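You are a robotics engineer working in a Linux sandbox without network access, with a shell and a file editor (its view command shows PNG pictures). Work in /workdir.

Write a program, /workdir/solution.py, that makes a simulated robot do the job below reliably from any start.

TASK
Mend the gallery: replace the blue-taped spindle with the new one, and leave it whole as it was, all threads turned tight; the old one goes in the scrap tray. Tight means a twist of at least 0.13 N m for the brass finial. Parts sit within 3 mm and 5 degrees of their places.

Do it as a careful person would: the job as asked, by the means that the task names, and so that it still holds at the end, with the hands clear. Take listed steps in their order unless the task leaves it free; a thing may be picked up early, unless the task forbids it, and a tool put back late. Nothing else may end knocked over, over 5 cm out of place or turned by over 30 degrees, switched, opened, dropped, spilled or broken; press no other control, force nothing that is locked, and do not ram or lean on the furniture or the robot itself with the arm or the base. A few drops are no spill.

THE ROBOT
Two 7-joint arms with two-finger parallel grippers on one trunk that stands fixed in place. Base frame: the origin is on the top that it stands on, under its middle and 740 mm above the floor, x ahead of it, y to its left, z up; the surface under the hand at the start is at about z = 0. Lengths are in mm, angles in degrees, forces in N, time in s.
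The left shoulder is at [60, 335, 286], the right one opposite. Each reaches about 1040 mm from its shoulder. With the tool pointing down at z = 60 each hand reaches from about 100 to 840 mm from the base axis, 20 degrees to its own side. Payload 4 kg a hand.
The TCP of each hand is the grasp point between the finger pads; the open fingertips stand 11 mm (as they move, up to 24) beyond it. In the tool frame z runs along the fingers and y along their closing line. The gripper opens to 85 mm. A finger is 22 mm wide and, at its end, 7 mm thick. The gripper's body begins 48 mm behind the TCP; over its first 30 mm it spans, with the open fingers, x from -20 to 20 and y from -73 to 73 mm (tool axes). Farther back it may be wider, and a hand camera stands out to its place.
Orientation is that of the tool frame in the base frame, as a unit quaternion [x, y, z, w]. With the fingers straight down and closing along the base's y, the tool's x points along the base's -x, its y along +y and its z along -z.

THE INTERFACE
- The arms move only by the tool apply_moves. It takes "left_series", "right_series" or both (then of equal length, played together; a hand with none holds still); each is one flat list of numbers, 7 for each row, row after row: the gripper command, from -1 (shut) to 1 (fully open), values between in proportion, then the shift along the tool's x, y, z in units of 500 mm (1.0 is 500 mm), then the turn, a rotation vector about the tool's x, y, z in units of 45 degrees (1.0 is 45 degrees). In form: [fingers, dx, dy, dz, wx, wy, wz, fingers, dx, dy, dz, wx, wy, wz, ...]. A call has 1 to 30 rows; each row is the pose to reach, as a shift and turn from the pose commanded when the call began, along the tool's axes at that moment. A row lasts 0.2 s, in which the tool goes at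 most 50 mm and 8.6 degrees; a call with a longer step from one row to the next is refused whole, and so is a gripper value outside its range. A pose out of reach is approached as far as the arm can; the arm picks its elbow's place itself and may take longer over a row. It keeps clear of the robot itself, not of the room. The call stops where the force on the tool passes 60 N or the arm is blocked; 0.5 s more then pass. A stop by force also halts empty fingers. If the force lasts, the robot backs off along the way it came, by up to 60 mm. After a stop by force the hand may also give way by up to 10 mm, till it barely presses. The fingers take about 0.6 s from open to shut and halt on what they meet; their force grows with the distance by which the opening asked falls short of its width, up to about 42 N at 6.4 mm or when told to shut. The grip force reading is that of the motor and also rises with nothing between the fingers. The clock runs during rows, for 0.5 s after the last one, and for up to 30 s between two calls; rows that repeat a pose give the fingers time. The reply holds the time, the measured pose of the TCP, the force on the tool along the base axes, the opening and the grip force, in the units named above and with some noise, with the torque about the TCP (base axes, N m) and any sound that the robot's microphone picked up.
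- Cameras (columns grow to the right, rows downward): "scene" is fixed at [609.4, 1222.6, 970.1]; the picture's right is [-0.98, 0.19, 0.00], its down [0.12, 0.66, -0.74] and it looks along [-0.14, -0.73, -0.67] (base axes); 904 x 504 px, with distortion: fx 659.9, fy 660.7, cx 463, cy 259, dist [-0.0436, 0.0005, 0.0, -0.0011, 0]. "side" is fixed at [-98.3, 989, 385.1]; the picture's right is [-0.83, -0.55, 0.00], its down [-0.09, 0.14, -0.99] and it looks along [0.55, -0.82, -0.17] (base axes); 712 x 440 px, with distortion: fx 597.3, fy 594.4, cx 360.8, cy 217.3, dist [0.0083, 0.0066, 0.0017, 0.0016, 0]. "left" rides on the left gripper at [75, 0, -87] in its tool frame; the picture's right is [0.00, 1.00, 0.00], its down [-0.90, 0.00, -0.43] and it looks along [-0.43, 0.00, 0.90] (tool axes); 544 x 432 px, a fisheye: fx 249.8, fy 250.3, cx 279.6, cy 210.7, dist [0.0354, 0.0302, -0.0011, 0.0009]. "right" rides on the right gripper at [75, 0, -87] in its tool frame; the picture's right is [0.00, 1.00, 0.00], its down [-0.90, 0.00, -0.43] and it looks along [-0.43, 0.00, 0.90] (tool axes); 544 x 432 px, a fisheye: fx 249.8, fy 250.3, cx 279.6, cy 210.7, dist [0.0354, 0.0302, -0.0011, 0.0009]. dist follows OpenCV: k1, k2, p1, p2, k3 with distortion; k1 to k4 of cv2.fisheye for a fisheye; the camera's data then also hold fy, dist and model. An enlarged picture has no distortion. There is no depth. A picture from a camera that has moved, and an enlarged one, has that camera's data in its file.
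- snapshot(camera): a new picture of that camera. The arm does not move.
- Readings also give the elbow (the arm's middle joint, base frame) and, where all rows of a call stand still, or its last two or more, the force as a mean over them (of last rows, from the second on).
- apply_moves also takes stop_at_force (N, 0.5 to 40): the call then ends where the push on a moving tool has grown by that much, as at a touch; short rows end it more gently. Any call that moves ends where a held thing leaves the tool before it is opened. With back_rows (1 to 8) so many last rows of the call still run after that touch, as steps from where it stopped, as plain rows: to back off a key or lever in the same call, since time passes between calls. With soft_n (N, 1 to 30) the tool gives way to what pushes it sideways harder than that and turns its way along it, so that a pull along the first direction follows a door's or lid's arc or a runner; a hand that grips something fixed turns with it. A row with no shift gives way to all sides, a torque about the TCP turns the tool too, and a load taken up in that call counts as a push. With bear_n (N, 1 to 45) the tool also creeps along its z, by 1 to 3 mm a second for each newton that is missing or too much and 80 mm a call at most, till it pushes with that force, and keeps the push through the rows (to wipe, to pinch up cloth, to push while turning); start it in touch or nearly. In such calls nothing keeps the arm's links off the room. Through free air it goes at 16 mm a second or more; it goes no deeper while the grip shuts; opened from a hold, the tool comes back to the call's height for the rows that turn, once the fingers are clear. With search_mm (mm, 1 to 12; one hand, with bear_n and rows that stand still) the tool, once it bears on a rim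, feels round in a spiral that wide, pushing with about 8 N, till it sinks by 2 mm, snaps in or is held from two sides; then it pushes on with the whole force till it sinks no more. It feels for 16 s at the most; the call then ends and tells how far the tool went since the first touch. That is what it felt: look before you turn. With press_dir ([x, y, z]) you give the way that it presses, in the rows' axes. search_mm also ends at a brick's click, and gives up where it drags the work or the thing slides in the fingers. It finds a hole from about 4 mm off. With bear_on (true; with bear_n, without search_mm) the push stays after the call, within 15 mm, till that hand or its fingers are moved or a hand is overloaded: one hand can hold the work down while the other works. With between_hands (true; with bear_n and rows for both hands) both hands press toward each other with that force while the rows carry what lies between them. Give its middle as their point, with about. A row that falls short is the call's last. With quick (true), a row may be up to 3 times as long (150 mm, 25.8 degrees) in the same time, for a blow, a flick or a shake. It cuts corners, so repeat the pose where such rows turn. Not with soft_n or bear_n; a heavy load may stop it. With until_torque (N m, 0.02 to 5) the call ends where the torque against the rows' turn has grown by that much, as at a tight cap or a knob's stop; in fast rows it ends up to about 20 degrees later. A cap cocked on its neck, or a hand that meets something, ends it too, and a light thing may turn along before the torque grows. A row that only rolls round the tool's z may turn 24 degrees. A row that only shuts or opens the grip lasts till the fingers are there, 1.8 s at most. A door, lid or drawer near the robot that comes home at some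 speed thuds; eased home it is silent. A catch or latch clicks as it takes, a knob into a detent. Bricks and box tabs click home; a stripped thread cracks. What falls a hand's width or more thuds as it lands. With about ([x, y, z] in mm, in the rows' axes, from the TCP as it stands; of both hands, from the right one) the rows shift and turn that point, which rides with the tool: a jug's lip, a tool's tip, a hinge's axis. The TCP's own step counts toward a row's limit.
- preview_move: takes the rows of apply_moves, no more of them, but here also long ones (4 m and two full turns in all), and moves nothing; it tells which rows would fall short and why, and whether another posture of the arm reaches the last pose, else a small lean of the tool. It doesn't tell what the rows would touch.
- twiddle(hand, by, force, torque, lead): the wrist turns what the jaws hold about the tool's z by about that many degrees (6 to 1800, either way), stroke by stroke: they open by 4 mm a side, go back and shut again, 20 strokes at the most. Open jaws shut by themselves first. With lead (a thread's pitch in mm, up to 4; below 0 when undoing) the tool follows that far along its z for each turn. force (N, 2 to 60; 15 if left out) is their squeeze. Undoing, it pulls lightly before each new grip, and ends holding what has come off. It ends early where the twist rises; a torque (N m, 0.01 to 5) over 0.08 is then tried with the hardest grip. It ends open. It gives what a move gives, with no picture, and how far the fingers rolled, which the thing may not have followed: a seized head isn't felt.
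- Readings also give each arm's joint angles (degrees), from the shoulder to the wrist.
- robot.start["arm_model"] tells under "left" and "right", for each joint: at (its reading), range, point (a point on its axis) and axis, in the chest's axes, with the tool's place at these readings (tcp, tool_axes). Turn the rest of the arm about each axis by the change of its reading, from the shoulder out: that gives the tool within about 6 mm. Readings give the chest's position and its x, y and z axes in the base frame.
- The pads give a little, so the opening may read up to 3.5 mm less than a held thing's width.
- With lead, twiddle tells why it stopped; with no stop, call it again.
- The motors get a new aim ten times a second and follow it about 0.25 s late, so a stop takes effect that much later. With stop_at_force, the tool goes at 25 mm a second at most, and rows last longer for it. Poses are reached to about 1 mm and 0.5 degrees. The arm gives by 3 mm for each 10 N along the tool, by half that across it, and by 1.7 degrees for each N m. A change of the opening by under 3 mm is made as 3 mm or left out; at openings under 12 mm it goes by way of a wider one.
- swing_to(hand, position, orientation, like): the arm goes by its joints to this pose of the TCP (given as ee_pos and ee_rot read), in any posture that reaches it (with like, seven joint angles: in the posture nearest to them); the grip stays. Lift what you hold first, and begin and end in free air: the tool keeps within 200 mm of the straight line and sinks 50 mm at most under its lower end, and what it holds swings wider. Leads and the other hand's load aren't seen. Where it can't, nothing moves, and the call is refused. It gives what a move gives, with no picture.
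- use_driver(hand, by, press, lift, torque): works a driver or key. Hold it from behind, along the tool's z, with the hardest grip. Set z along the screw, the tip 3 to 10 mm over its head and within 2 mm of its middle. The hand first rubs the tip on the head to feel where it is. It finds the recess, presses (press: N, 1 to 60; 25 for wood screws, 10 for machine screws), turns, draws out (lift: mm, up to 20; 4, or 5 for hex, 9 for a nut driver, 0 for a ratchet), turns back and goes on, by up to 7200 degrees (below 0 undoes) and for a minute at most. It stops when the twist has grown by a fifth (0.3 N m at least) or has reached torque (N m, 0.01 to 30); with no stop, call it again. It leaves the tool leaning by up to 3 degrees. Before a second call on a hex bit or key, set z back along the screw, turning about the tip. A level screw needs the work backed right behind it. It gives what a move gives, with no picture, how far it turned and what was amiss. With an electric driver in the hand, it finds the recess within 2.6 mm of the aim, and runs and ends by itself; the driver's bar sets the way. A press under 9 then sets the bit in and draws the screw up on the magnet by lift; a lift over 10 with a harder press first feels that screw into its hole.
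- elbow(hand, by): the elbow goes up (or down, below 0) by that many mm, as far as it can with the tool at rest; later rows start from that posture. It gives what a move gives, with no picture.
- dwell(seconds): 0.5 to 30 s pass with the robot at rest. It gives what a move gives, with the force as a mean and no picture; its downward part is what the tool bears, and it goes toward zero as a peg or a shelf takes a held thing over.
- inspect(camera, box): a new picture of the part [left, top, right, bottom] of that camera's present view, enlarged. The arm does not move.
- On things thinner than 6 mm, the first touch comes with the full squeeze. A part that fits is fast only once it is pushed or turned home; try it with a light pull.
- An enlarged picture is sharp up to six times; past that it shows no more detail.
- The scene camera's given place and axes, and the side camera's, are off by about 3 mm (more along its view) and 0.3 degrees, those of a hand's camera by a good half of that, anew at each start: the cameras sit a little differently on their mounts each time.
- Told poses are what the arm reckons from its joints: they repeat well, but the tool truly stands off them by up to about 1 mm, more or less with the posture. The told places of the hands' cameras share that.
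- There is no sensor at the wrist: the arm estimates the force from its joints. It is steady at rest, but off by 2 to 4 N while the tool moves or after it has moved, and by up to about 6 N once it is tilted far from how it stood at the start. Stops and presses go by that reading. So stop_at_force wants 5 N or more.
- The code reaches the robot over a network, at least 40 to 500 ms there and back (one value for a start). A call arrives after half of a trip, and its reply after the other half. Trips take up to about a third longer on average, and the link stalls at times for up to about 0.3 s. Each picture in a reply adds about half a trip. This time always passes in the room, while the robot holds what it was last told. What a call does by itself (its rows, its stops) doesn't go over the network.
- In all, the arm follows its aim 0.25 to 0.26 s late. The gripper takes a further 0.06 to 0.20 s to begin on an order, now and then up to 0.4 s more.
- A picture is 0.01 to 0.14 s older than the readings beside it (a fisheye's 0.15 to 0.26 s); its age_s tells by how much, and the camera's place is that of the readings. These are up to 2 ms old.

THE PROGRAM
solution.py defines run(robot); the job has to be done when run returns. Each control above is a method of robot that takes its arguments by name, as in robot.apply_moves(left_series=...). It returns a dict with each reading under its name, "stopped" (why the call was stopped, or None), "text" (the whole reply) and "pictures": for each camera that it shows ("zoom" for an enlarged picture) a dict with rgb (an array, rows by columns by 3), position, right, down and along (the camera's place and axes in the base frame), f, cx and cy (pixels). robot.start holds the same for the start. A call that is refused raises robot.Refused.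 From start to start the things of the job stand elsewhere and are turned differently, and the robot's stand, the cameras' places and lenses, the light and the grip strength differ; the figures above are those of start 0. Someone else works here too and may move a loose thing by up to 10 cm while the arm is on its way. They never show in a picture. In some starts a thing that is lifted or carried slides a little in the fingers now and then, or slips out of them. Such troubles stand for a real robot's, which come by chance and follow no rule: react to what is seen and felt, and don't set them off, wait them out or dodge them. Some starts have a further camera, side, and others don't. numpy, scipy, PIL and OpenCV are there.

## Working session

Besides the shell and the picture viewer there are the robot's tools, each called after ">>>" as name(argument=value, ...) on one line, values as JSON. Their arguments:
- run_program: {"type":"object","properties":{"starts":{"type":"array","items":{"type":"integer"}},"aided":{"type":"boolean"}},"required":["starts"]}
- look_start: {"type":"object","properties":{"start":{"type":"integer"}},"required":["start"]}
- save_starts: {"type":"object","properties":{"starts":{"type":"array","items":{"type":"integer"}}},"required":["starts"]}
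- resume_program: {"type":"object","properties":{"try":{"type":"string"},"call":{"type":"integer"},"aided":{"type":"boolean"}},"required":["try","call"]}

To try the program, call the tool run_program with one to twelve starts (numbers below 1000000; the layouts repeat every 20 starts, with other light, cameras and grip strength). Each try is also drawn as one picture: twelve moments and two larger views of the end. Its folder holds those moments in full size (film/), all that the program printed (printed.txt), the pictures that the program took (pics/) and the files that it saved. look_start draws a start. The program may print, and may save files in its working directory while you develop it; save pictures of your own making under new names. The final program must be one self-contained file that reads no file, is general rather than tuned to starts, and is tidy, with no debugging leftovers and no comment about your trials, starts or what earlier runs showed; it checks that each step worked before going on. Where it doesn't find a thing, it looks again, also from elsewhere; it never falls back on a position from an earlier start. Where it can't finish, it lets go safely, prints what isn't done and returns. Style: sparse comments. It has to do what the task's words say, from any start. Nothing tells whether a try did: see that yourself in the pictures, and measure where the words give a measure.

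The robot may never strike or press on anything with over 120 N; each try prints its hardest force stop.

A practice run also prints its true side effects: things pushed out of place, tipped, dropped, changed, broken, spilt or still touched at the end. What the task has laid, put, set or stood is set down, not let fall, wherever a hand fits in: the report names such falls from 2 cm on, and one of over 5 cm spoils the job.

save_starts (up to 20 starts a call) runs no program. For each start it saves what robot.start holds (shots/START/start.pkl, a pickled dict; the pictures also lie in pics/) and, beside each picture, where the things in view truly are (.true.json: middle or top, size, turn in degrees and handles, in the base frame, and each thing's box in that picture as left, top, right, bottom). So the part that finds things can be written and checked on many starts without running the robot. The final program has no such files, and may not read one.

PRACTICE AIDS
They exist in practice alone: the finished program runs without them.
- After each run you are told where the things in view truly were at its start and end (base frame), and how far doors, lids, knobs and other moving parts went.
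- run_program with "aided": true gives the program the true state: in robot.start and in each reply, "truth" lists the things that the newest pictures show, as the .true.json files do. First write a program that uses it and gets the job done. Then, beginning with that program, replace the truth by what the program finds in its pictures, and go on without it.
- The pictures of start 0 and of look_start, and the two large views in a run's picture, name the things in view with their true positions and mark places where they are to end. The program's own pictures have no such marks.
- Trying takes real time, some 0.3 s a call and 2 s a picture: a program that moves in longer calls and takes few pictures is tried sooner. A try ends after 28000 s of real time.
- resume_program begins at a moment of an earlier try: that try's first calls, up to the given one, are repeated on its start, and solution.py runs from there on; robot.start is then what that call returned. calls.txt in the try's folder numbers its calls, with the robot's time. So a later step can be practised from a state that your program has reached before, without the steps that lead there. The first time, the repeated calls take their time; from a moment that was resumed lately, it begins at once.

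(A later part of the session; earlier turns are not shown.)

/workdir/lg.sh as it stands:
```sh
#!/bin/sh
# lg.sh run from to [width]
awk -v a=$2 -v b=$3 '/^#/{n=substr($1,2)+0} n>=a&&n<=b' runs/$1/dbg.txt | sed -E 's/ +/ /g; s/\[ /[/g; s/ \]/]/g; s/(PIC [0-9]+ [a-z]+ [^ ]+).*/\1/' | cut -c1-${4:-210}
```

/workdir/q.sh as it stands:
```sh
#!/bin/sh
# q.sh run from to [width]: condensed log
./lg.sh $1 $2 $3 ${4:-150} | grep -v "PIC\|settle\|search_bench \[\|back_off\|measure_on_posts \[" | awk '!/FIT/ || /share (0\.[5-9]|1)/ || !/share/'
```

>>> run_program(starts=[7,16,18,15,19,3])

```text
start 7: the program ran to its end; ended at 1161 s after 475 calls; force stops 0; side effects: none; picture: runs/035_start7/film.png
truly, at the start (base frame, mm): spindle middle [366.0, 390.0, 76.0], turned -180.0 degrees; spindle middle [322.0, 390.0, 76.0], turned -180.0 degrees; spindle middle [438.0, 305.0, 67.0], turned -180.0 degrees; spindle middle [234.0, 390.0, 76.0], turned -180.0 degrees; top rail middle [300.0, 390.0, 128.0], turned 180.0 degrees; brass finial middle [412.0, 390.0, 155.0], turned -180.0 degrees; brass finial middle [188.0, 390.0, 155.0], turned -180.0 degrees; blue-taped spindle middle [278.0, 390.0, 76.0], turned -180.0 degrees; scrap tray top [627.0, 374.0, 4.0], turned -176.0 degrees; broad diamond middle [420.0, 30.0, 10.0], turned -99.0 degrees; broad diamond middle [325.0, 78.0, 10.0], turned -86.0 degrees; parquetry leaflet middle [589.0, 10.0, 133.0], turned -90.0 degrees; broad diamond middle [420.0, 125.0, 10.0], turned -83.0 degrees; broad diamond middle [230.0, 30.0, 10.0], turned -82.0 degrees; gallery base middle [300.0, 390.0, 77.0], turned -180.0 degrees; broad diamond middle [230.0, 125.0, 10.0], turned -96.0 degrees
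truly, at the end (base frame, mm): spindle middle [365.0, 391.0, 76.0], turned 180.0 degrees; spindle middle [321.0, 391.0, 76.0], turned 179.0 degrees; spindle middle [276.0, 391.0, 76.0], turned 105.0 degrees; spindle middle [233.0, 391.0, 76.0], turned 179.0 degrees; top rail middle [324.0, 318.0, 19.0], turned -174.0 degrees; brass finial middle [335.0, 291.0, 20.0], turned 155.0 degrees; brass finial middle [265.0, 176.0, 20.0], turned 118.0 degrees; blue-taped spindle middle [627.0, 375.0, 12.0], turned 4.0 degrees; scrap tray top [627.0, 374.0, 4.0], turned -176.0 degrees; gallery base middle [299.0, 391.0, 77.0], turned 180.0 degrees; spindle block middle [460.0, 303.0, 11.0], turned 177.0 degrees; broad diamond middle [420.0, 125.0, 10.0], turned -83.0 degrees; slim diamond middle [325.0, -378.0, 10.0], turned -86.0 degrees; slim diamond middle [420.0, -330.0, 10.0], turned -99.0 degrees; scrap tray middle [627.0, 374.0, 18.0], turned -176.0 degrees; slim diamond middle [420.0, -425.0, 10.0], turned -83.0 degrees
INJECT rail (8, -48, 105)
FAILED bring rail | the rail slipped out of the fingers | t 424.1 #145
FAILED bring new spindle | the new spindle is not where it should be | t 489.6 #178
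FAILED see_fitted new spindle | the new spindle is not where it should be | t 495.0 #182
FAILED bring new spindle | the new spindle is not where it should be | t 515.9 #192
FAILED see_fitted new spindle | the new spindle is not where it should be | t 521.1 #196
FAILED bring new spindle | the new spindle is held askew | t 592.6 #218
FAILED see_fitted new spindle | the new spindle is not where it should be | t 618.6 #232
FAILED bring rail | the rail lies out of reach | t 780.8 #312
FAILED see_rail_home rail | the rail is not where it should be | t 792.0 #318
FAILED bring rail | the rail lies out of reach | t 831.5 #334
FAILED see_rail_home rail | the rail is not where it should be | t 842.7 #340
FAILED bring rail | the rail lies out of reach | t 882.8 #356
FAILED see_rail_home rail | the rail is not where it should be | t 894.1 #362
FAILED bring rail | the rail lies out of reach | t 932.2 #378
FAILED see_rail_home rail | the rail is not where it should be | t 943.5 #384
FAILED bring rail | the rail lies out of reach | t 983.2 #400
FAILED see_rail_home rail | the rail is not where it should be | t 994.5 #406
FAILED bring rail | the rail lies out of reach | t 1035.1 #422
FAILED see_rail_home rail | the rail is not where it should be | t 1046.3 #428
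FAILED bring rail | the rail lies out of reach | t 1086.4 #444
FAILED see_rail_home rail | the rail is not where it should be | t 1098.0 #450
FAILED bring rail | the rail lies out of reach | t 1138.4 #466
FAILED see_rail_home rail | the rail is not where it should be | t 1157.0 #474
Stopped: the rail is not where it should be. Not done: put the rail back, put on the far finial, tighten the far finial, put on the near finial, tighten the near finial, leave the old spindle in the tray, leave the gallery whole

start 16: the program ran to its end; ended at 1158 s after 449 calls; force stops 0; side effects: none; picture: runs/035_start16/film.png
truly, at the start (base frame, mm): spindle middle [416.0, 290.0, 76.0], turned -180.0 degrees; spindle middle [372.0, 290.0, 76.0], turned -180.0 degrees; spindle middle [548.0, 264.0, 67.0], turned 178.0 degrees; spindle middle [284.0, 290.0, 76.0], turned -180.0 degrees; top rail middle [350.0, 290.0, 128.0], turned 180.0 degrees; brass finial middle [462.0, 290.0, 155.0], turned -180.0 degrees; brass finial middle [238.0, 290.0, 155.0], turned -180.0 degrees; blue-taped spindle middle [328.0, 290.0, 76.0], turned -180.0 degrees; scrap tray top [674.0, 283.0, 4.0], turned 175.0 degrees; gallery base middle [350.0, 290.0, 77.0], turned -180.0 degrees; broad diamond middle [375.0, -22.0, 10.0], turned -86.0 degrees; broad diamond middle [280.0, 25.0, 10.0], turned -96.0 degrees; broad diamond middle [470.0, 25.0, 10.0], turned -83.0 degrees; broad diamond middle [280.0, -70.0, 10.0], turned -82.0 degrees; broad diamond middle [470.0, -70.0, 10.0], turned -99.0 degrees; parquetry leaflet middle [639.0, -90.0, 133.0], turned -90.0 degrees
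truly, at the end (base frame, mm): spindle middle [416.0, 289.0, 76.0], turned 179.0 degrees; spindle middle [373.0, 290.0, 76.0], turned 179.0 degrees; spindle middle [329.0, 290.0, 76.0], turned 177.0 degrees; spindle middle [285.0, 290.0, 76.0], turned -179.0 degrees; top rail middle [351.0, 289.0, 128.0], turned 179.0 degrees; brass finial middle [463.0, 289.0, 155.0], turned -147.0 degrees; brass finial middle [239.0, 291.0, 155.0], turned -136.0 degrees; blue-taped spindle middle [680.0, 284.0, 12.0], turned -2.0 degrees; scrap tray top [674.0, 283.0, 4.0], turned 175.0 degrees; gallery base middle [351.0, 290.0, 77.0], turned 180.0 degrees; spindle block middle [548.0, 264.0, 11.0], turned 178.0 degrees; ten-sided frame middle [335.0, -250.0, 12.0], turned -90.0 degrees; slim diamond middle [375.0, -478.0, 10.0], turned -86.0 degrees; slim diamond middle [470.0, -430.0, 10.0], turned -99.0 degrees; scrap tray middle [674.0, 283.0, 18.0], turned 175.0 degrees
INJECT rail (8, -40, 105)
FAILED bring rail | the rail slipped out of the fingers | t 392.8 #139
FAILED bring rail | the rail lies out of reach | t 519.8 #204
FAILED see_rail_home rail | the rail is not where it should be | t 530.2 #210
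FAILED bring rail | the rail is the wrong way up | t 576.7 #232
FAILED see_rail_home rail | the rail is not where it should be | t 650.8 #264

start 18: the program ran to its end; ended at 1569 s after 704 calls; force stops 0; side effects: gallery finial on the floor; picture: runs/035_start18/film.png
truly, at the start (base frame, mm): spindle middle [416.0, 290.0, 76.0], turned -180.0 degrees; spindle middle [372.0, 290.0, 76.0], turned -180.0 degrees; spindle middle [565.0, 276.0, 67.0], turned -172.0 degrees; spindle middle [284.0, 290.0, 76.0], turned -180.0 degrees; top rail middle [350.0, 290.0, 128.0], turned 180.0 degrees; brass finial middle [462.0, 290.0, 155.0], turned -180.0 degrees; brass finial middle [238.0, 290.0, 155.0], turned -180.0 degrees; blue-taped spindle middle [328.0, 290.0, 76.0], turned -180.0 degrees; scrap tray top [683.0, 224.0, 4.0], turned -177.0 degrees; broad diamond middle [375.0, -22.0, 10.0], turned -86.0 degrees; broad diamond middle [470.0, 25.0, 10.0], turned -83.0 degrees; broad diamond middle [280.0, 25.0, 10.0], turned -96.0 degrees; broad diamond middle [470.0, -70.0, 10.0], turned -99.0 degrees; broad diamond middle [280.0, -70.0, 10.0], turned -82.0 degrees; parquetry leaflet middle [639.0, -90.0, 133.0], turned -90.0 degrees; gallery base middle [350.0, 290.0, 77.0], turned -180.0 degrees
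truly, at the end (base frame, mm): spindle middle [415.0, 289.0, 76.0], turned 179.0 degrees; spindle middle [371.0, 290.0, 76.0], turned 180.0 degrees; spindle middle [328.0, 290.0, 76.0], turned -164.0 degrees; spindle middle [284.0, 290.0, 76.0], turned 180.0 degrees; top rail middle [349.0, 289.0, 128.0], turned 180.0 degrees; brass finial middle [462.0, 289.0, 155.0], turned -133.0 degrees; brass finial middle [369.0, -285.0, -727.0], turned -7.0 degrees; blue-taped spindle middle [679.0, 225.0, 12.0], turned 3.0 degrees; scrap tray top [683.0, 224.0, 4.0], turned -177.0 degrees; gallery base middle [350.0, 290.0, 77.0], turned 180.0 degrees; spindle block middle [565.0, 276.0, 11.0], turned -172.0 degrees; ten-sided frame middle [335.0, -250.0, 12.0], turned -90.0 degrees; slim diamond middle [375.0, -478.0, 10.0], turned -86.0 degrees; slim diamond middle [470.0, -430.0, 10.0], turned -99.0 degrees
INJECT rail (8, 36, 105)
FAILED bring rail | the rail slipped out of the fingers | t 387.0 #142
FAILED bring rail | the rail is not where it should be | t 547.0 #231
FAILED see_rail_home rail | the rail is not where it should be | t 576.9 #248
FAILED bring near finial | the near finial slipped out of the fingers | t 840.9 #359
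FAILED measure_on_post near finial | the near finial is not where it should be | t 851.6 #365
FAILED bring near finial | the near finial was not found | t 936.5 #405
FAILED measure_on_post near finial | the near finial is not where it should be | t 952.0 #413
FAILED bring near finial | the near finial was not found | t 1043.1 #455
FAILED measure_on_post near finial | the near finial is not where it should be | t 1058.3 #463
FAILED bring near finial | the near finial was not found | t 1143.2 #503
FAILED measure_on_post near finial | the near finial is not where it should be | t 1153.6 #509
FAILED bring near finial | the near finial was not found | t 1231.5 #547
FAILED measure_on_post near finial | the near finial is not where it should be | t 1242.0 #553
FAILED bring near finial | the near finial was not found | t 1333.6 #595
FAILED measure_on_post near finial | the near finial is not where it should be | t 1348.9 #603
FAILED bring near finial | the near finial was not found | t 1440.7 #645
FAILED measure_on_post near finial | the near finial is not where it should be | t 1455.9 #653
FAILED bring near finial | the near finial was not found | t 1549.5 #695
FAILED measure_on_post near finial | the near finial is not where it should be | t 1564.9 #703
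Stopped: the near finial is not where it should be. Not done: put on the near finial, tighten the near finial, leave the old spindle in the tray, leave the gallery whole

start 15: the program ran to its end; ended at 1590 s after 760 calls; force stops 0; side effects: gallery split on the floor; picture: runs/035_start15/film.png
truly, at the start (base frame, mm): spindle middle [416.0, 290.0, 76.0], turned -180.0 degrees; spindle middle [372.0, 290.0, 76.0], turned -180.0 degrees; spindle middle [497.0, 206.0, 67.0], turned -178.0 degrees; spindle middle [284.0, 290.0, 76.0], turned -180.0 degrees; top rail middle [350.0, 290.0, 128.0], turned 180.0 degrees; brass finial middle [462.0, 290.0, 155.0], turned -180.0 degrees; brass finial middle [238.0, 290.0, 155.0], turned -180.0 degrees; blue-taped spindle middle [328.0, 290.0, 76.0], turned -180.0 degrees; scrap tray top [671.0, 282.0, 4.0], turned 172.0 degrees; gallery base middle [350.0, 290.0, 77.0], turned -180.0 degrees; broad diamond middle [375.0, -22.0, 10.0], turned -86.0 degrees; broad diamond middle [280.0, 25.0, 10.0], turned -96.0 degrees; spindle block middle [497.0, 206.0, 11.0], turned -178.0 degrees; broad diamond middle [470.0, 25.0, 10.0], turned -83.0 degrees; broad diamond middle [280.0, -70.0, 10.0], turned -82.0 degrees; broad diamond middle [470.0, -70.0, 10.0], turned -99.0 degrees
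truly, at the end (base frame, mm): spindle middle [415.0, 289.0, 76.0], turned 179.0 degrees; spindle middle [371.0, 290.0, 76.0], turned 179.0 degrees; spindle middle [327.0, 290.0, 76.0], turned -1.0 degrees; spindle middle [283.0, 290.0, 76.0], turned -180.0 degrees; top rail middle [349.0, 289.0, 128.0], turned 180.0 degrees; brass finial middle [461.0, 289.0, 155.0], turned -138.0 degrees; brass finial middle [237.0, 291.0, 155.0], turned -140.0 degrees; blue-taped spindle middle [269.0, 624.0, -732.0], turned 6.0 degrees; scrap tray top [671.0, 282.0, 4.0], turned 172.0 degrees; gallery base middle [349.0, 290.0, 77.0], turned 180.0 degrees; spindle block middle [497.0, 206.0, 11.0], turned -178.0 degrees; ten-sided frame middle [335.0, -250.0, 12.0], turned -90.0 degrees; slim diamond middle [375.0, -478.0, 10.0], turned -86.0 degrees; slim diamond middle [470.0, -430.0, 10.0], turned -99.0 degrees; scrap tray middle [671.0, 282.0, 18.0], turned 172.0 degrees
INJECT old (-20, 22, 170)
FAILED bring old spindle | the old spindle slipped out of the fingers | t 422.1 #164
FAILED see_scrapped old spindle | the old spindle is not in the tray | t 431.6 #171
FAILED bring old spindle | the old spindle is not where it should be | t 483.1 #199
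FAILED see_scrapped old spindle | the old spindle is not in the tray | t 487.9 #204
FAILED bring old spindle | the old spindle is not where it should be | t 533.7 #230
FAILED see_scrapped old spindle | the old spindle is not in the tray | t 538.4 #235
INJECT new (-18, -10, 180)
FAILED bring new spindle | the new spindle slipped out of the fingers | t 568.6 #257
FAILED see_fitted new spindle | the new spindle is not where it should be | t 573.2 #261
FAILED bring rail | the rail does not go onto its studs | t 717.2 #327
FAILED see_rail_home rail | the rail is not where it should be | t 741.0 #342
FAILED see_scrapped old spindle | the old spindle is not in the tray | t 1148.8 #501
FAILED bring old spindle | the old spindle is not where it should be | t 1201.5 #529
FAILED see_scrapped old spindle | the old spindle is not in the tray | t 1209.3 #534
FAILED bring old spindle | the old spindle is not where it should be | t 1260.5 #562
FAILED see_scrapped old spindle | the old spindle is not in the tray | t 1265.4 #567
FAILED bring old spindle | the old spindle is not where it should be | t 1311.5 #593
FAILED see_scrapped old spindle | the old spindle is not in the tray | t 1316.3 #598
FAILED bring old spindle | the old spindle is not where it should be | t 1368.0 #626
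FAILED see_scrapped old spindle | the old spindle is not in the tray | t 1372.6 #631
FAILED bring old spindle | the old spindle is not where it should be | t 1418.6 #657
FAILED see_scrapped old spindle | the old spindle is not in the tray | t 1423.2 #662
FAILED bring old spindle | the old spindle is not where it should be | t 1474.7 #690
FAILED see_scrapped old spindle | the old spindle is not in the tray | t 1479.4 #695
FAILED bring old spindle | the old spindle is not where it should be | t 1525.3 #721
FAILED see_scrapped old spindle | the old spindle is not in the tray | t 1530.0 #726
FAILED bring old spindle | the old spindle is not where it should be | t 1581.7 #754
FAILED see_scrapped old spindle | the old spindle is not in the tray | t 1586.5 #759
Stopped: the old spindle is not in the tray. Not done: leave the old spindle in the tray, leave the gallery whole

start 19: the program ran to its end; ended at 1950 s after 871 calls; force stops 0; side effects: gallery split on the floor; gallery split was dropped, not set down; picture: runs/035_start19/film.png
truly, at the start (base frame, mm): spindle middle [416.0, 290.0, 76.0], turned -180.0 degrees; spindle middle [372.0, 290.0, 76.0], turned -180.0 degrees; spindle middle [482.0, 216.0, 67.0], turned -177.0 degrees; spindle middle [284.0, 290.0, 76.0], turned -180.0 degrees; top rail middle [350.0, 290.0, 128.0], turned 180.0 degrees; brass finial middle [462.0, 290.0, 155.0], turned -180.0 degrees; brass finial middle [238.0, 290.0, 155.0], turned -180.0 degrees; blue-taped spindle middle [328.0, 290.0, 76.0], turned -180.0 degrees; scrap tray top [678.0, 251.0, 4.0], turned -179.0 degrees; gallery base middle [350.0, 290.0, 77.0], turned -180.0 degrees; broad diamond middle [375.0, -22.0, 10.0], turned -86.0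 degrees; broad diamond middle [280.0, 25.0, 10.0], turned -96.0 degrees; broad diamond middle [470.0, 25.0, 10.0], turned -83.0 degrees; broad diamond middle [280.0, -70.0, 10.0], turned -82.0 degrees; broad diamond middle [470.0, -70.0, 10.0], turned -99.0 degrees; spindle block middle [482.0, 216.0, 11.0], turned -177.0 degrees
truly, at the end (base frame, mm): spindle middle [415.0, 290.0, 76.0], turned 179.0 degrees; spindle middle [371.0, 290.0, 76.0], turned 180.0 degrees; spindle middle [327.0, 291.0, 76.0], turned -165.0 degrees; spindle middle [283.0, 291.0, 76.0], turned 180.0 degrees; top rail middle [349.0, 290.0, 128.0], turned 179.0 degrees; brass finial middle [461.0, 289.0, 155.0], turned -132.0 degrees; brass finial middle [237.0, 291.0, 155.0], turned -131.0 degrees; blue-taped spindle middle [342.0, 844.0, -732.0], turned 0.0 degrees; scrap tray top [678.0, 251.0, 4.0], turned -179.0 degrees; gallery base middle [349.0, 290.0, 77.0], turned 180.0 degrees; spindle block middle [482.0, 216.0, 11.0], turned -177.0 degrees; ten-sided frame middle [335.0, -250.0, 12.0], turned -90.0 degrees; slim diamond middle [375.0, -478.0, 10.0], turned -86.0 degrees; slim diamond middle [470.0, -430.0, 10.0], turned -99.0 degrees; scrap tray middle [678.0, 251.0, 18.0], turned -179.0 degrees
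pped old spindle | the old spindle is not in the tray | t 460.7 #171
FAILED bring old spindle | the old spindle is not where it should be | t 517.6 #199
FAILED see_scrapped old spindle | the old spindle is not in the tray | t 523.3 #204
FAILED bring old spindle | the old spindle is not where it should be | t 574.5 #230
FAILED see_scrapped old spindle | the old spindle is not in the tray | t 580.1 #235
INJECT new (-18, -24, 220)
FAILED bring new spindle | the new spindle slipped out of the fingers | t 612.2 #256
FAILED see_fitted new spindle | the new spindle is not where it should be | t 617.5 #260
FAILED bring new spindle | something is in the way to the new spindle | t 701.0 #283
FAILED see_fitted new spindle | the new spindle is not where it should be | t 709.4 #287
FAILED bring new spindle | the new spindle is held askew | t 760.8 #306
FAILED see_fitted new spindle | the new spindle is not where it should be | t 783.4 #318
FAILED see_scrapped old spindle | the old spindle is not in the tray | t 1462.5 #614
FAILED bring old spindle | the old spindle is not where it should be | t 1520.9 #642
FAILED see_scrapped old spindle | the old spindle is not in the tray | t 1526.5 #647
FAILED bring old spindle | the old spindle is not where it should be | t 1578.0 #673
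FAILED see_scrapped old spindle | the old spindle is not in the tray | t 1583.7 #678
FAILED bring old spindle | the old spindle is not where it should be | t 1640.4 #706
FAILED see_scrapped old spindle | the old spindle is not in the tray | t 1646.1 #711
FAILED bring old spindle | the old spindle is not where it should be | t 1697.2 #737
FAILED see_scrapped old spindle | the old spindle is not in the tray | t 1703.0 #742
FAILED bring old spindle | the old spindle is not where it should be | t 1761.6 #770
FAILED see_scrapped old spindle | the old spindle is not in the tray | t 1767.2 #775
FAILED bring old spindle | the old spindle is not where it should be | t 1819.0 #801
FAILED see_scrapped old spindle | the old spindle is not in the tray | t 1824.7 #806
FAILED bring old spindle | the old spindle is not where it should be | t 1883.0 #834
FAILED see_scrapped old spindle | the old spindle is not in the tray | t 1888.8 #839
FAILED bring old spindle | the old spindle is not where it should be | t 1940.0 #865
FAILED see_scrapped old spindle | the old spindle is not in the tray | t 1946.4 #870
Stopped: the old spindle is not in the tray. Not done: leave the old spindle in the tray, leave the gallery whole

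start 3: the program ran to its end; ended at 1126 s after 447 calls; force stops 0; side effects: none; picture: runs/035_start3/film.png
truly, at the start (base frame, mm): spindle middle [416.0, 290.0, 76.0], turned -180.0 degrees; spindle middle [372.0, 290.0, 76.0], turned -180.0 degrees; spindle middle [566.0, 259.0, 67.0], turned -160.0 degrees; spindle middle [284.0, 290.0, 76.0], turned -180.0 degrees; top rail middle [350.0, 290.0, 128.0], turned 180.0 degrees; brass finial middle [462.0, 290.0, 155.0], turned -180.0 degrees; brass finial middle [238.0, 290.0, 155.0], turned -180.0 degrees; blue-taped spindle middle [328.0, 290.0, 76.0], turned -180.0 degrees; scrap tray top [687.0, 262.0, 4.0], turned -180.0 degrees; broad diamond middle [375.0, -22.0, 10.0], turned -86.0 degrees; broad diamond middle [280.0, 25.0, 10.0], turned -96.0 degrees; broad diamond middle [470.0, 25.0, 10.0], turned -83.0 degrees; broad diamond middle [280.0, -70.0, 10.0], turned -82.0 degrees; broad diamond middle [470.0, -70.0, 10.0], turned -99.0 degrees; parquetry leaflet middle [639.0, -90.0, 133.0], turned -90.0 degrees; gallery base middle [350.0, 290.0, 77.0], turned -180.0 degrees
truly, at the end (base frame, mm): spindle middle [415.0, 289.0, 76.0], turned 179.0 degrees; spindle middle [371.0, 290.0, 76.0], turned 179.0 degrees; spindle middle [327.0, 290.0, 76.0], turned -136.0 degrees; spindle middle [283.0, 290.0, 76.0], turned 180.0 degrees; top rail middle [349.0, 290.0, 128.0], turned 179.0 degrees; brass finial middle [462.0, 289.0, 155.0], turned -130.0 degrees; brass finial middle [238.0, 291.0, 155.0], turned -132.0 degrees; blue-taped spindle middle [684.0, 261.0, 12.0], turned 0.0 degrees; scrap tray top [688.0, 262.0, 4.0], turned -180.0 degrees; gallery base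 middle [350.0, 290.0, 77.0], turned 180.0 degrees; spindle block middle [566.0, 259.0, 11.0], turned -160.0 degrees; ten-sided frame middle [335.0, -250.0, 12.0], turned -90.0 degrees; slim diamond middle [375.0, -478.0, 10.0], turned -86.0 degrees; slim diamond middle [470.0, -430.0, 10.0], turned -99.0 degrees
INJECT old (-10, -10, 220)
FAILED bring old spindle | the old spindle slipped out of the fingers | t 408.6 #159
FAILED see_scrapped old spindle | the old spindle is not in the tray | t 418.1 #166
INJECT new (-12, 20, 200)
FAILED bring new spindle | the new spindle slipped out of the fingers | t 510.8 #213
FAILED see_fitted new spindle | the new spindle is not where it should be | t 515.5 #217
FAILED bring new spindle | the new spindle is held askew | t 617.5 #246
FAILED see_fitted new spindle | the new spindle is not where it should be | t 638.2 #258
```

```bash
cd /workdir; ./lg.sh 035_start18 350 359 190 | grep -v "PIC\|FIT"; echo; ./lg.sh 035_start7 296 334 180 | awk '/drag/ || /PREV/ || (/FIT/ && /share (0\.[7-9]|1)/)' | cut -c1-190 | tail -12; echo;  ./q.sh 035_start7 168 182 150 | head -20;  echo; ./q.sh 035_start15 310 327 170 | tail -14
```

```text
#350 822.0 pick_up/reach_in [315.4 188.4 214.8] e [0.6 -0.5 -0.2] yaw -90.0 [0.1 8.] F [1.0, -0.5, -1.4] Mz -0.17 w 37.7 0.1 j [37 8 1 117 7 60 50] 
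#352 832.4 pick_up/reach_in/feel [315.3 188.9 32.4] e [0.5 -0. -0.5] yaw -89.9 [0.1 8.] F [0.6, -0.1, 1.9] Mz 0.0 w 37.7 0.0 j [40 32 5 131 10 21 45] 
#353 833.4 pick_up/reach_in/settle [315.4 188.8 32.7] e [0.6 -0.1 -0.2] yaw -89.9 [0.1 8.] F [0.6, -0.1, 1.9] Mz 0.0 w 37.7 0.2 j [40 32 5 131 10 21 45] 
#354 834.6 pick_up/take/grip [315.5 188.7 32.8] e [0.7 -0.2 -0.1] yaw -89.9 [0.1 8.] F [0.7, -0.2, 1.9] Mz 0.01 w 25.5 31.1 j [40 32 5 131 10 21 45] 
#356 PREVIEW every row is in reach
#357 838.7 place_finial/raise_over [237.8 287.7 213.5] e [0. 0. 0.] yaw -14.9 [-7.9 2.3] F [0.5, 0.2, 0.3] Mz 0.14 w 0.0 24.5 j [28 -4 13 130 1 62 0] stopped in row 17 (left hand): the held 
#358 839.9 back_off/grip [237.7 287.7 213.5] e [-0.1 0. 0.] yaw -14.9 [-7.9 2.3] F [0.5, 0.2, 0.4] Mz 0.14 w 11.8 0.1 j [28 -4 13 130 1 62 0] 
#359 840.9 back_off [238. 287.7 215.7] e [0.2 0. 0.3] yaw -14.9 [-7.9 2.3] F [0.6, -0.3, -0.8] Mz -0.07 w 11.8 0.0 j [28 -4 13 130 1 62 0] 
FAILED bring near finial | the near finial slipped out of the fingers | t 840.9 #359

 FIT 192 measure_posts POST [410.99 390.95 121.] d [-0.04 0.5 0.] rot [0. 0. 0.] share 0.88
 FIT 195 search_bench/pose_at_rest RAIL [297.8 316.86 14.11] d [-1.3 1.06 0.] rot [-0. 0. 1.39] share 0.80
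 FIT 201 search_bench/pose_at_rest RAIL [299.16 316.13 12.43] d [1.36 -0.74 -1.68] rot [-0.14 0.84 0.17] share 0.93
#309 774.3 pick_up/drag_clear [299.4 309.9 87.4] e [0.9 -2. 0.3] yaw -89.8 [-0.1 9.6] F [-0.4, 0.6, 1.3] Mz -0.12 w 0.0 24.1 j [8 19 -11 139 28 28 46] 
#310 776.9 pick_up/drag_clear/feel [298.9 309.9 52.2] e [0.4 -2. 0.1] yaw -89.6 [-0.3 9.6] F [0.6, -1.5, -0.1] Mz 0.0 w 0.0 23.7 j [13 26 -4 142 36 19 38] 
 FIT 210 measure_posts POST [186.39 390.21 121.] d [-0.6 -0.2 0.] rot [0. 0. 0.] share 0.98
 FIT 211 measure_posts POST [410.94 390.8 121.] d [-0.04 -0.16 0.] rot [0. 0. 0.] share 0.90
 FIT 220 search_bench/pose_at_rest RAIL [300.99 316.43 12.52] d [0.96 -1.26 -1.59] rot [0.03 0.74 0.03] share 0.93
 FIT 222 search_bench/pose_at_rest RAIL [301.02 316.4 12.5] d [-4.6 -0.13 5.44] rot [0.33 -2.24 0.46] share 0.93
 FIT 223 search_bench/pose_at_rest RAIL [301.01 316.4 12.5] d [-2.69 5.57 0.31] rot [20.17 -0.26 2.05] share 0.93
#331 825.0 pick_up/drag_clear [301.1 310. 87.3] e [0.7 -2.2 -0.2] yaw -89.4 [-0.1 9.8] F [-0.8, -0.2, 2.1] Mz -0.04 w 0.0 23.7 j [5 20 -14 139 30 29 44] 
#332 827.6 pick_up/drag_clear/feel [301.4 310. 52.7] e [1. -2.2 0.2] yaw -89.4 [-0.1 9.8] F [0.1, -2.0, 1.0] Mz 0.08 w 0.0 23.4 j [11 26 -7 141 39 20 35] 

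#168 475.2 scrap_old/see_scrapped/find_tray [514.5 361.8 329.7] e [0.3 0.7 -0.3] yaw 90.4 [0.2 -0.2] F [-1.1, -0.8, 0.5] Mz 0.09 w 85.1 0.0 j [2 20 9 
#171 477.5 pull_spare/find_spare [469.1 371.1 319.7] e [-0.1 0.3 -0.3] yaw 90.3 [0.2 -0.2] F [0.4, -2.4, 0.8] Mz 0.09 w 85.1 0.1 j [1 14 9 88 -2 78 -8
#173 481.5 pull_spare/find_spare [440. 331.1 320.4] e [0.6 0.5 0.4] yaw 0.3 [0.1 0.2] F [1.2, -0.1, 0.2] Mz 0.01 w 85.1 0.1 j [-4 10 -4 93 1 77 -1] 
 FIT 80 pull_spare/find_spare/spare_in SPINDLE [434.71 323.56 14.] d [2.71 -0.44 0.] rot [0. 0. 0.] share 0.55
#175 486.3 pull_spare [434.3 323.5 163.8] e [-0.4 -0.1 -0.2] yaw 90.2 [0.1 -0.1] F [-1.3, -1.0, 0.0] Mz 0.1 w 38.3 0.0 j [5 19 6 113 -3 48 -88] 
FAILED bring new spindle | the new spindle is not where it should be | t 489.6 #178
#179 491.9 see_fitted [276.8 389.7 172.7] e [-0.2 0.1 -0.3] yaw 90.2 [0.1 -0.1] F [0.9, -1.7, 0.0] Mz 0.0 w 85.1 0.1 j [-3 0 13 135 0 44 -74] 
FAILED see_fitted new spindle | the new spindle is not where it should be | t 495.0 #182

 FIT 132 pick_up/take RAIL_FRONT [350.24 126.94 0.] d [-0.13 -0.65 0.] rot [0. 0. 0.04] share 0.88
#316 705.0 fit_rail [357.2 198.8 192.2] e [-0.1 -0.2 -0.5] yaw -0.1 [0.1 -0.] F [-1.7, -1.2, 2.4] Mz 0.13 w 30.0 41.6 j [31 11 9 118 -2 51 -21] 
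 FIT 134 fit_rail/check_load RAIL_FRONT [348.16 198.39 168.12] d [0.17 -0.54 -0.4] rot [-0.01 -0.03 -0.03] share 0.99
 FIT 135 fit_rail/check_load RAIL_FRONT [348.16 198.39 168.2] d [1.79 -0.55 -1.02] rot [-0.02 -3.97 -0.03] share 0.99
 FIT 136 fit_rail/check_load RAIL_FRONT [345.47 199.55 175.67] d [-4.19 0.62 7.74] rot [0. 3.53 -0.01] share 0.59
 FIT 137 fit_rail/check_load RAIL_FRONT [348.15 198.39 168.35] d [4.13 -0.55 -2.13] rot [-0.03 -9.88 -0.03] share 0.99
 MOVED True [-9.3 -0.1 23.7] slant 0.2 hold [-9.1 0.4 24.1]
#318 706.7 fit_rail [357.7 289.6 192.9] e [0.3 0. -0.2] yaw -0.1 [0.1 -0.] F [-0.9, 0.3, 0.5] Mz -0.09 w 30.0 41.9 j [20 8 14 122 -2 50 -4] 
 FIT 139 fit_rail/hole_shift RAIL_HOLE [347.79 289.53 148.18] d [-0.57 0.38 -0.] rot [0. 0. 0.] share 1.00
#323 711.8 fit_rail/feel [357.2 289.5 161.5] e [-0.2 -0.1 -0.6] yaw -0.1 [0.3 -0.] F [-1.4, -1.1, 1.1] Mz -0.01 w 30.0 41.7 j [19 11 14 126 -4 44 -3] 
 FIT 140 fit_rail/hole_shift RAIL_HOLE [347.63 288.98 137.38] d [-0.63 -0.11 -0.] rot [0. 0. 0.] share 1.00
#325 713.6 fit_rail/feel [357.6 289.3 150.9] e [0.2 -0.3 -0.] yaw -0.1 [-0.1 0.] F [-1.7, -2.4, 2.3] Mz -0.11 w 30.0 41.5 j [19 13 13 126 -4 42 -2] stopped in row 5 (left
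#326 716.0 fit_rail [357.7 289.6 189.2] e [0.3 0. 0.2] yaw -0.2 [0.5 0.2] F [-0.4, -0.4, -2.3] Mz -0.11 w 30.0 42.0 j [20 8 14 123 -2 49 -5] 
FAILED bring rail | the rail does not go onto its studs | t 717.2 #327
```

```bash
cd /workdir && ls && wc -l src/*.py && cat src/a_geom.py src/b_shapes.py
```

```text
body.py
cam0.py
clean.py
dev.py
ed.py
inj.py
lg.sh
lib0.py
lib1.py
mk.sh
mont.py
ov.py
pics
q.sh
refit.pkl
refit.py
res.py
runs
shots
solution.py
src
start0
t1.py
t2.py
t3.py
t4.py
t5.py
t6.py
t7.py
t8.py
t9.py
truth.py
v0.py
v1.py
v2
v2.py
v3.py
v3a
v3b
v4.py
v4a
v5.py
v6.py
v7.py
   81 src/a_geom.py
  116 src/b_shapes.py
  418 src/c_vision.py
  166 src/d_arm.py
  717 src/e_job.py
   79 src/z_debug.py
 1577 total
"""Replace the blue-taped spindle of the gallery, with the left arm and its camera."""
import math
from collections import namedtuple
from contextlib import suppress
from itertools import combinations, product

import cv2
import numpy as np
from scipy.optimize import least_squares
from scipy.spatial.transform import Rotation

X, Y, UP = np.eye(3)
Pose = namedtuple('Pose', 'p R')


class Trouble(Exception):
    """A step did not work."""


def vec(*values):
    return np.array(values, float)


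def grid(xs, ys, zs=(0,)):
    return np.array(list(product(xs, ys, zs)), float)


def unit(v):
    return v / (np.linalg.norm(v, axis=-1, keepdims=True) + 1e-12)


def spin(rotvec):
    return Rotation.from_rotvec(rotvec, degrees=True).as_matrix()


def rotvec(R):
    return Rotation.from_matrix(R).as_rotvec(degrees=True)


def azimuth(v):
    return math.degrees(math.atan2(v[1], v[0]))


def at_height(p, z):
    return vec(p[0], p[1], z)


def apart(a, b):
    """Distance on the level."""
    return np.linalg.norm((a - b)[..., :2], axis=-1)


def nearest_turn(angle, to, period=360):
    return to + (angle - to + period / 2) % period - period / 2


def upright(p, yaw=0.0):
    return Pose(np.array(p, float), spin(UP * yaw))


def place(pose, points):
    return pose.p + points @ pose.R.T


def compose(a, b):
    return Pose(a.p + a.R @ b.p, a.R @ b.R)


def inverse(a):
    return Pose(-a.R.T @ a.p, a.R.T)


def down(yaw, lean=0.0):
    """Tool pointing down, its camera toward `yaw`, its body leaning that way by `lean`."""
    return spin(UP * yaw) @ np.diag([1.0, -1.0, -1.0]) @ spin(-Y * lean)


def heading(R):
    q = Rotation.from_matrix(R @ down(0).T).as_quat()
    return math.degrees(2 * math.atan2(q[2], q[3]))


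# ---------------------------------------------------------------- shapes

class Lathe:
    """A turned part, given by (z, radius) corners from foot to top."""

    def __init__(self, *corners):
        self.corners = np.array(corners, float)
        self.length = self.corners[-1, 0]
        line = np.vstack([[self.corners[0, 0], 0], self.corners, [self.length, 0]])
        rows, before = [], None
        for a, b in zip(line, line[1:]):
            slope = math.atan2(a[1] - b[1], b[0] - a[0])
            if before is not None:
                rows += [(*a, s) for s in np.linspace(before, slope, 6)]
            rows += [(*c, slope) for c in np.linspace(a, b, 2 + int(np.linalg.norm(b - a)))]
            before = slope
        z, r, slope = np.array(rows).T[:, :, None]
        around = np.linspace(0, 2 * np.pi, 73)[None]
        cos, sin, one = np.cos(around), np.sin(around), np.ones_like(around)
        self.skin = np.stack([r * cos, r * sin, z * one], -1)
        self.normals = np.stack([np.cos(slope) * cos, np.cos(slope) * sin, np.sin(slope) * one], -1)
        self.hull = self.skin[::3, ::6].reshape(-1, 3)

    def contains(self, points):
        radius = np.interp(points[..., 2], *self.corners.T, left=0, right=0)
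        return np.hypot(points[..., 0], points[..., 1]) < radius

    def outline(self, eye):
        """Points of the silhouette seen from `eye`, and its tangents there."""
        facing = np.sum((eye - self.skin) * self.normals, -1)
        both = np.concatenate([self.skin, self.normals], -1)
        found = []
        for f, g in ((facing, both), (facing.T, both.swapaxes(0, 1))):
            flips = f[:-1] * f[1:] < 0
            share = (f[:-1][flips] / (f[:-1][flips] - f[1:][flips]))[:, None]
            found.append(g[:-1][flips] * (1 - share) + g[1:][flips] * share)
        points, normals = np.hsplit(np.vstack(found), 2)
        keep = np.unique(np.round(points / 0.8), axis=0, return_index=True)[1]
        points, normals, rays = points[keep], unit(normals[keep]), unit(points[keep] - eye)
        along = np.arange(-self.length, self.length, 0.7)[:, None, None]
        free = ~self.contains(points + 0.4 * normals + along * rays).any(0)
        return points[free], np.cross(normals, rays)[free]


class Edges:
    """Fixed edges: points with their tangents."""

    def __init__(self, points, tangents):
        self.points, self.tangents = points, tangents

    def outline(self, eye):
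        return self.points, self.tangents


class Group:
    def __init__(self, *members):
        self.members = members

    def outline(self, eye):
        return [np.vstack(part) for part in zip(*[member.outline(eye) for member in self.members])]


class Box:
    """A box on z = 0; an edge shows where one of its two faces does."""

    def __init__(self, length, width, height):
        self.hull = grid((-length / 2, length / 2), (-width / 2, width / 2), (0, height))
        edges = Group(*[line(a, b) for a, b in combinations(self.hull, 2) if np.sum(a != b) == 1])
        self.points, self.tangents = edges.outline(None)
        self.faces = np.sign(self.points - self.hull.mean(0)) * (self.tangents == 0)

    def outline(self, eye):
        seen = ((eye - self.points) * self.faces > 0).any(1)
        return self.points[seen], self.tangents[seen]


def circle(centre, radius):
    angles = np.linspace(0, 2 * np.pi, 40, endpoint=False)
    out = np.outer(np.cos(angles), X) + np.outer(np.sin(angles), Y)
    return Edges(np.add(centre, radius * out), np.cross(UP, out))


def line(a, b):
    points = np.linspace(a, b, int(math.dist(a, b) / 2))[1:-1]
    return Edges(points, 0 * points + unit(np.subtract(b, a)))


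def hand_points(gap):
    """Points on the fingers, the gripper's body and its camera, in the tool frame."""
    fingers = grid((-11, 11), np.outer((-1, 1), (gap / 2 + 2, gap / 2 + 10)).flat, (22, 0, -20, -40))
    body = grid((-24, 24), range(-72, 73, 12), (-48, -90))
    return np.vstack([fingers, body, grid((58, 92), (-20, 0, 20), (-70, -105))])


WRIST = np.vstack([circle((0, 0, z), 45).points[::4] for z in range(-120, -271, -30)])
POST_X = 112.0
SLOTS = (-66.0, -22.0, 22.0, 66.0)
BASE_TOP, POST_TOP, RAIL_TOP, STUD_TOP, GALLERY_CLEAR, BENCH_CLEAR = 31.0, 121.0, 135.0, 144.0, 192.0, 295.0
TENON, SPINDLE_FOOT, BLOCK_FOOT = 8.0, 23.0, 14.0
BALL = 26.0 * UP
THREAD_TURNS, PITCH = 6, 1.0
FINIAL_LEAN = 8.0

FINIAL = Lathe((0, 11), (11, 11), (11.01, 6), (14, 6), (18, 11.5), (22, 13), (30, 13), (36, 9.7), (40, 2.8))
SPINDLE = Lathe((0, 3), (1, 4), (8, 4), (8.01, 7.5), (15, 7.5), (17, 5), (20.3, 6.8), (21.7, 6.8), (25, 4.9),
                (33.5, 5.9), (43.5, 7.9), (61.5, 7.9), (72, 5.9), (80.2, 4.9), (83.5, 6.8), (85, 6.8),
                (88.2, 5), (90.3, 7.5), (98, 7.5), (98.01, 4), (105, 4), (106, 3))
POST = Group(Lathe((0, 2.9), (22, 2.9), (23, 2)), circle((0, 0, 0), 11))
STUD_END = Group(Lathe((14, 2.9), (22, 2.9), (23, 2)), circle((0, 0, 23), 2))
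RAIL = Box(270, 30, 14)
RAIL_HOLE = circle((POST_X, 0, 14), 3.63)
RAIL_FRONT = Group(RAIL, RAIL_HOLE)
RAIL_SOCKET = circle((SLOTS[-1], 0, 14), 4.4)
SOCKET = circle((0, 0, 0), 4.4)
```

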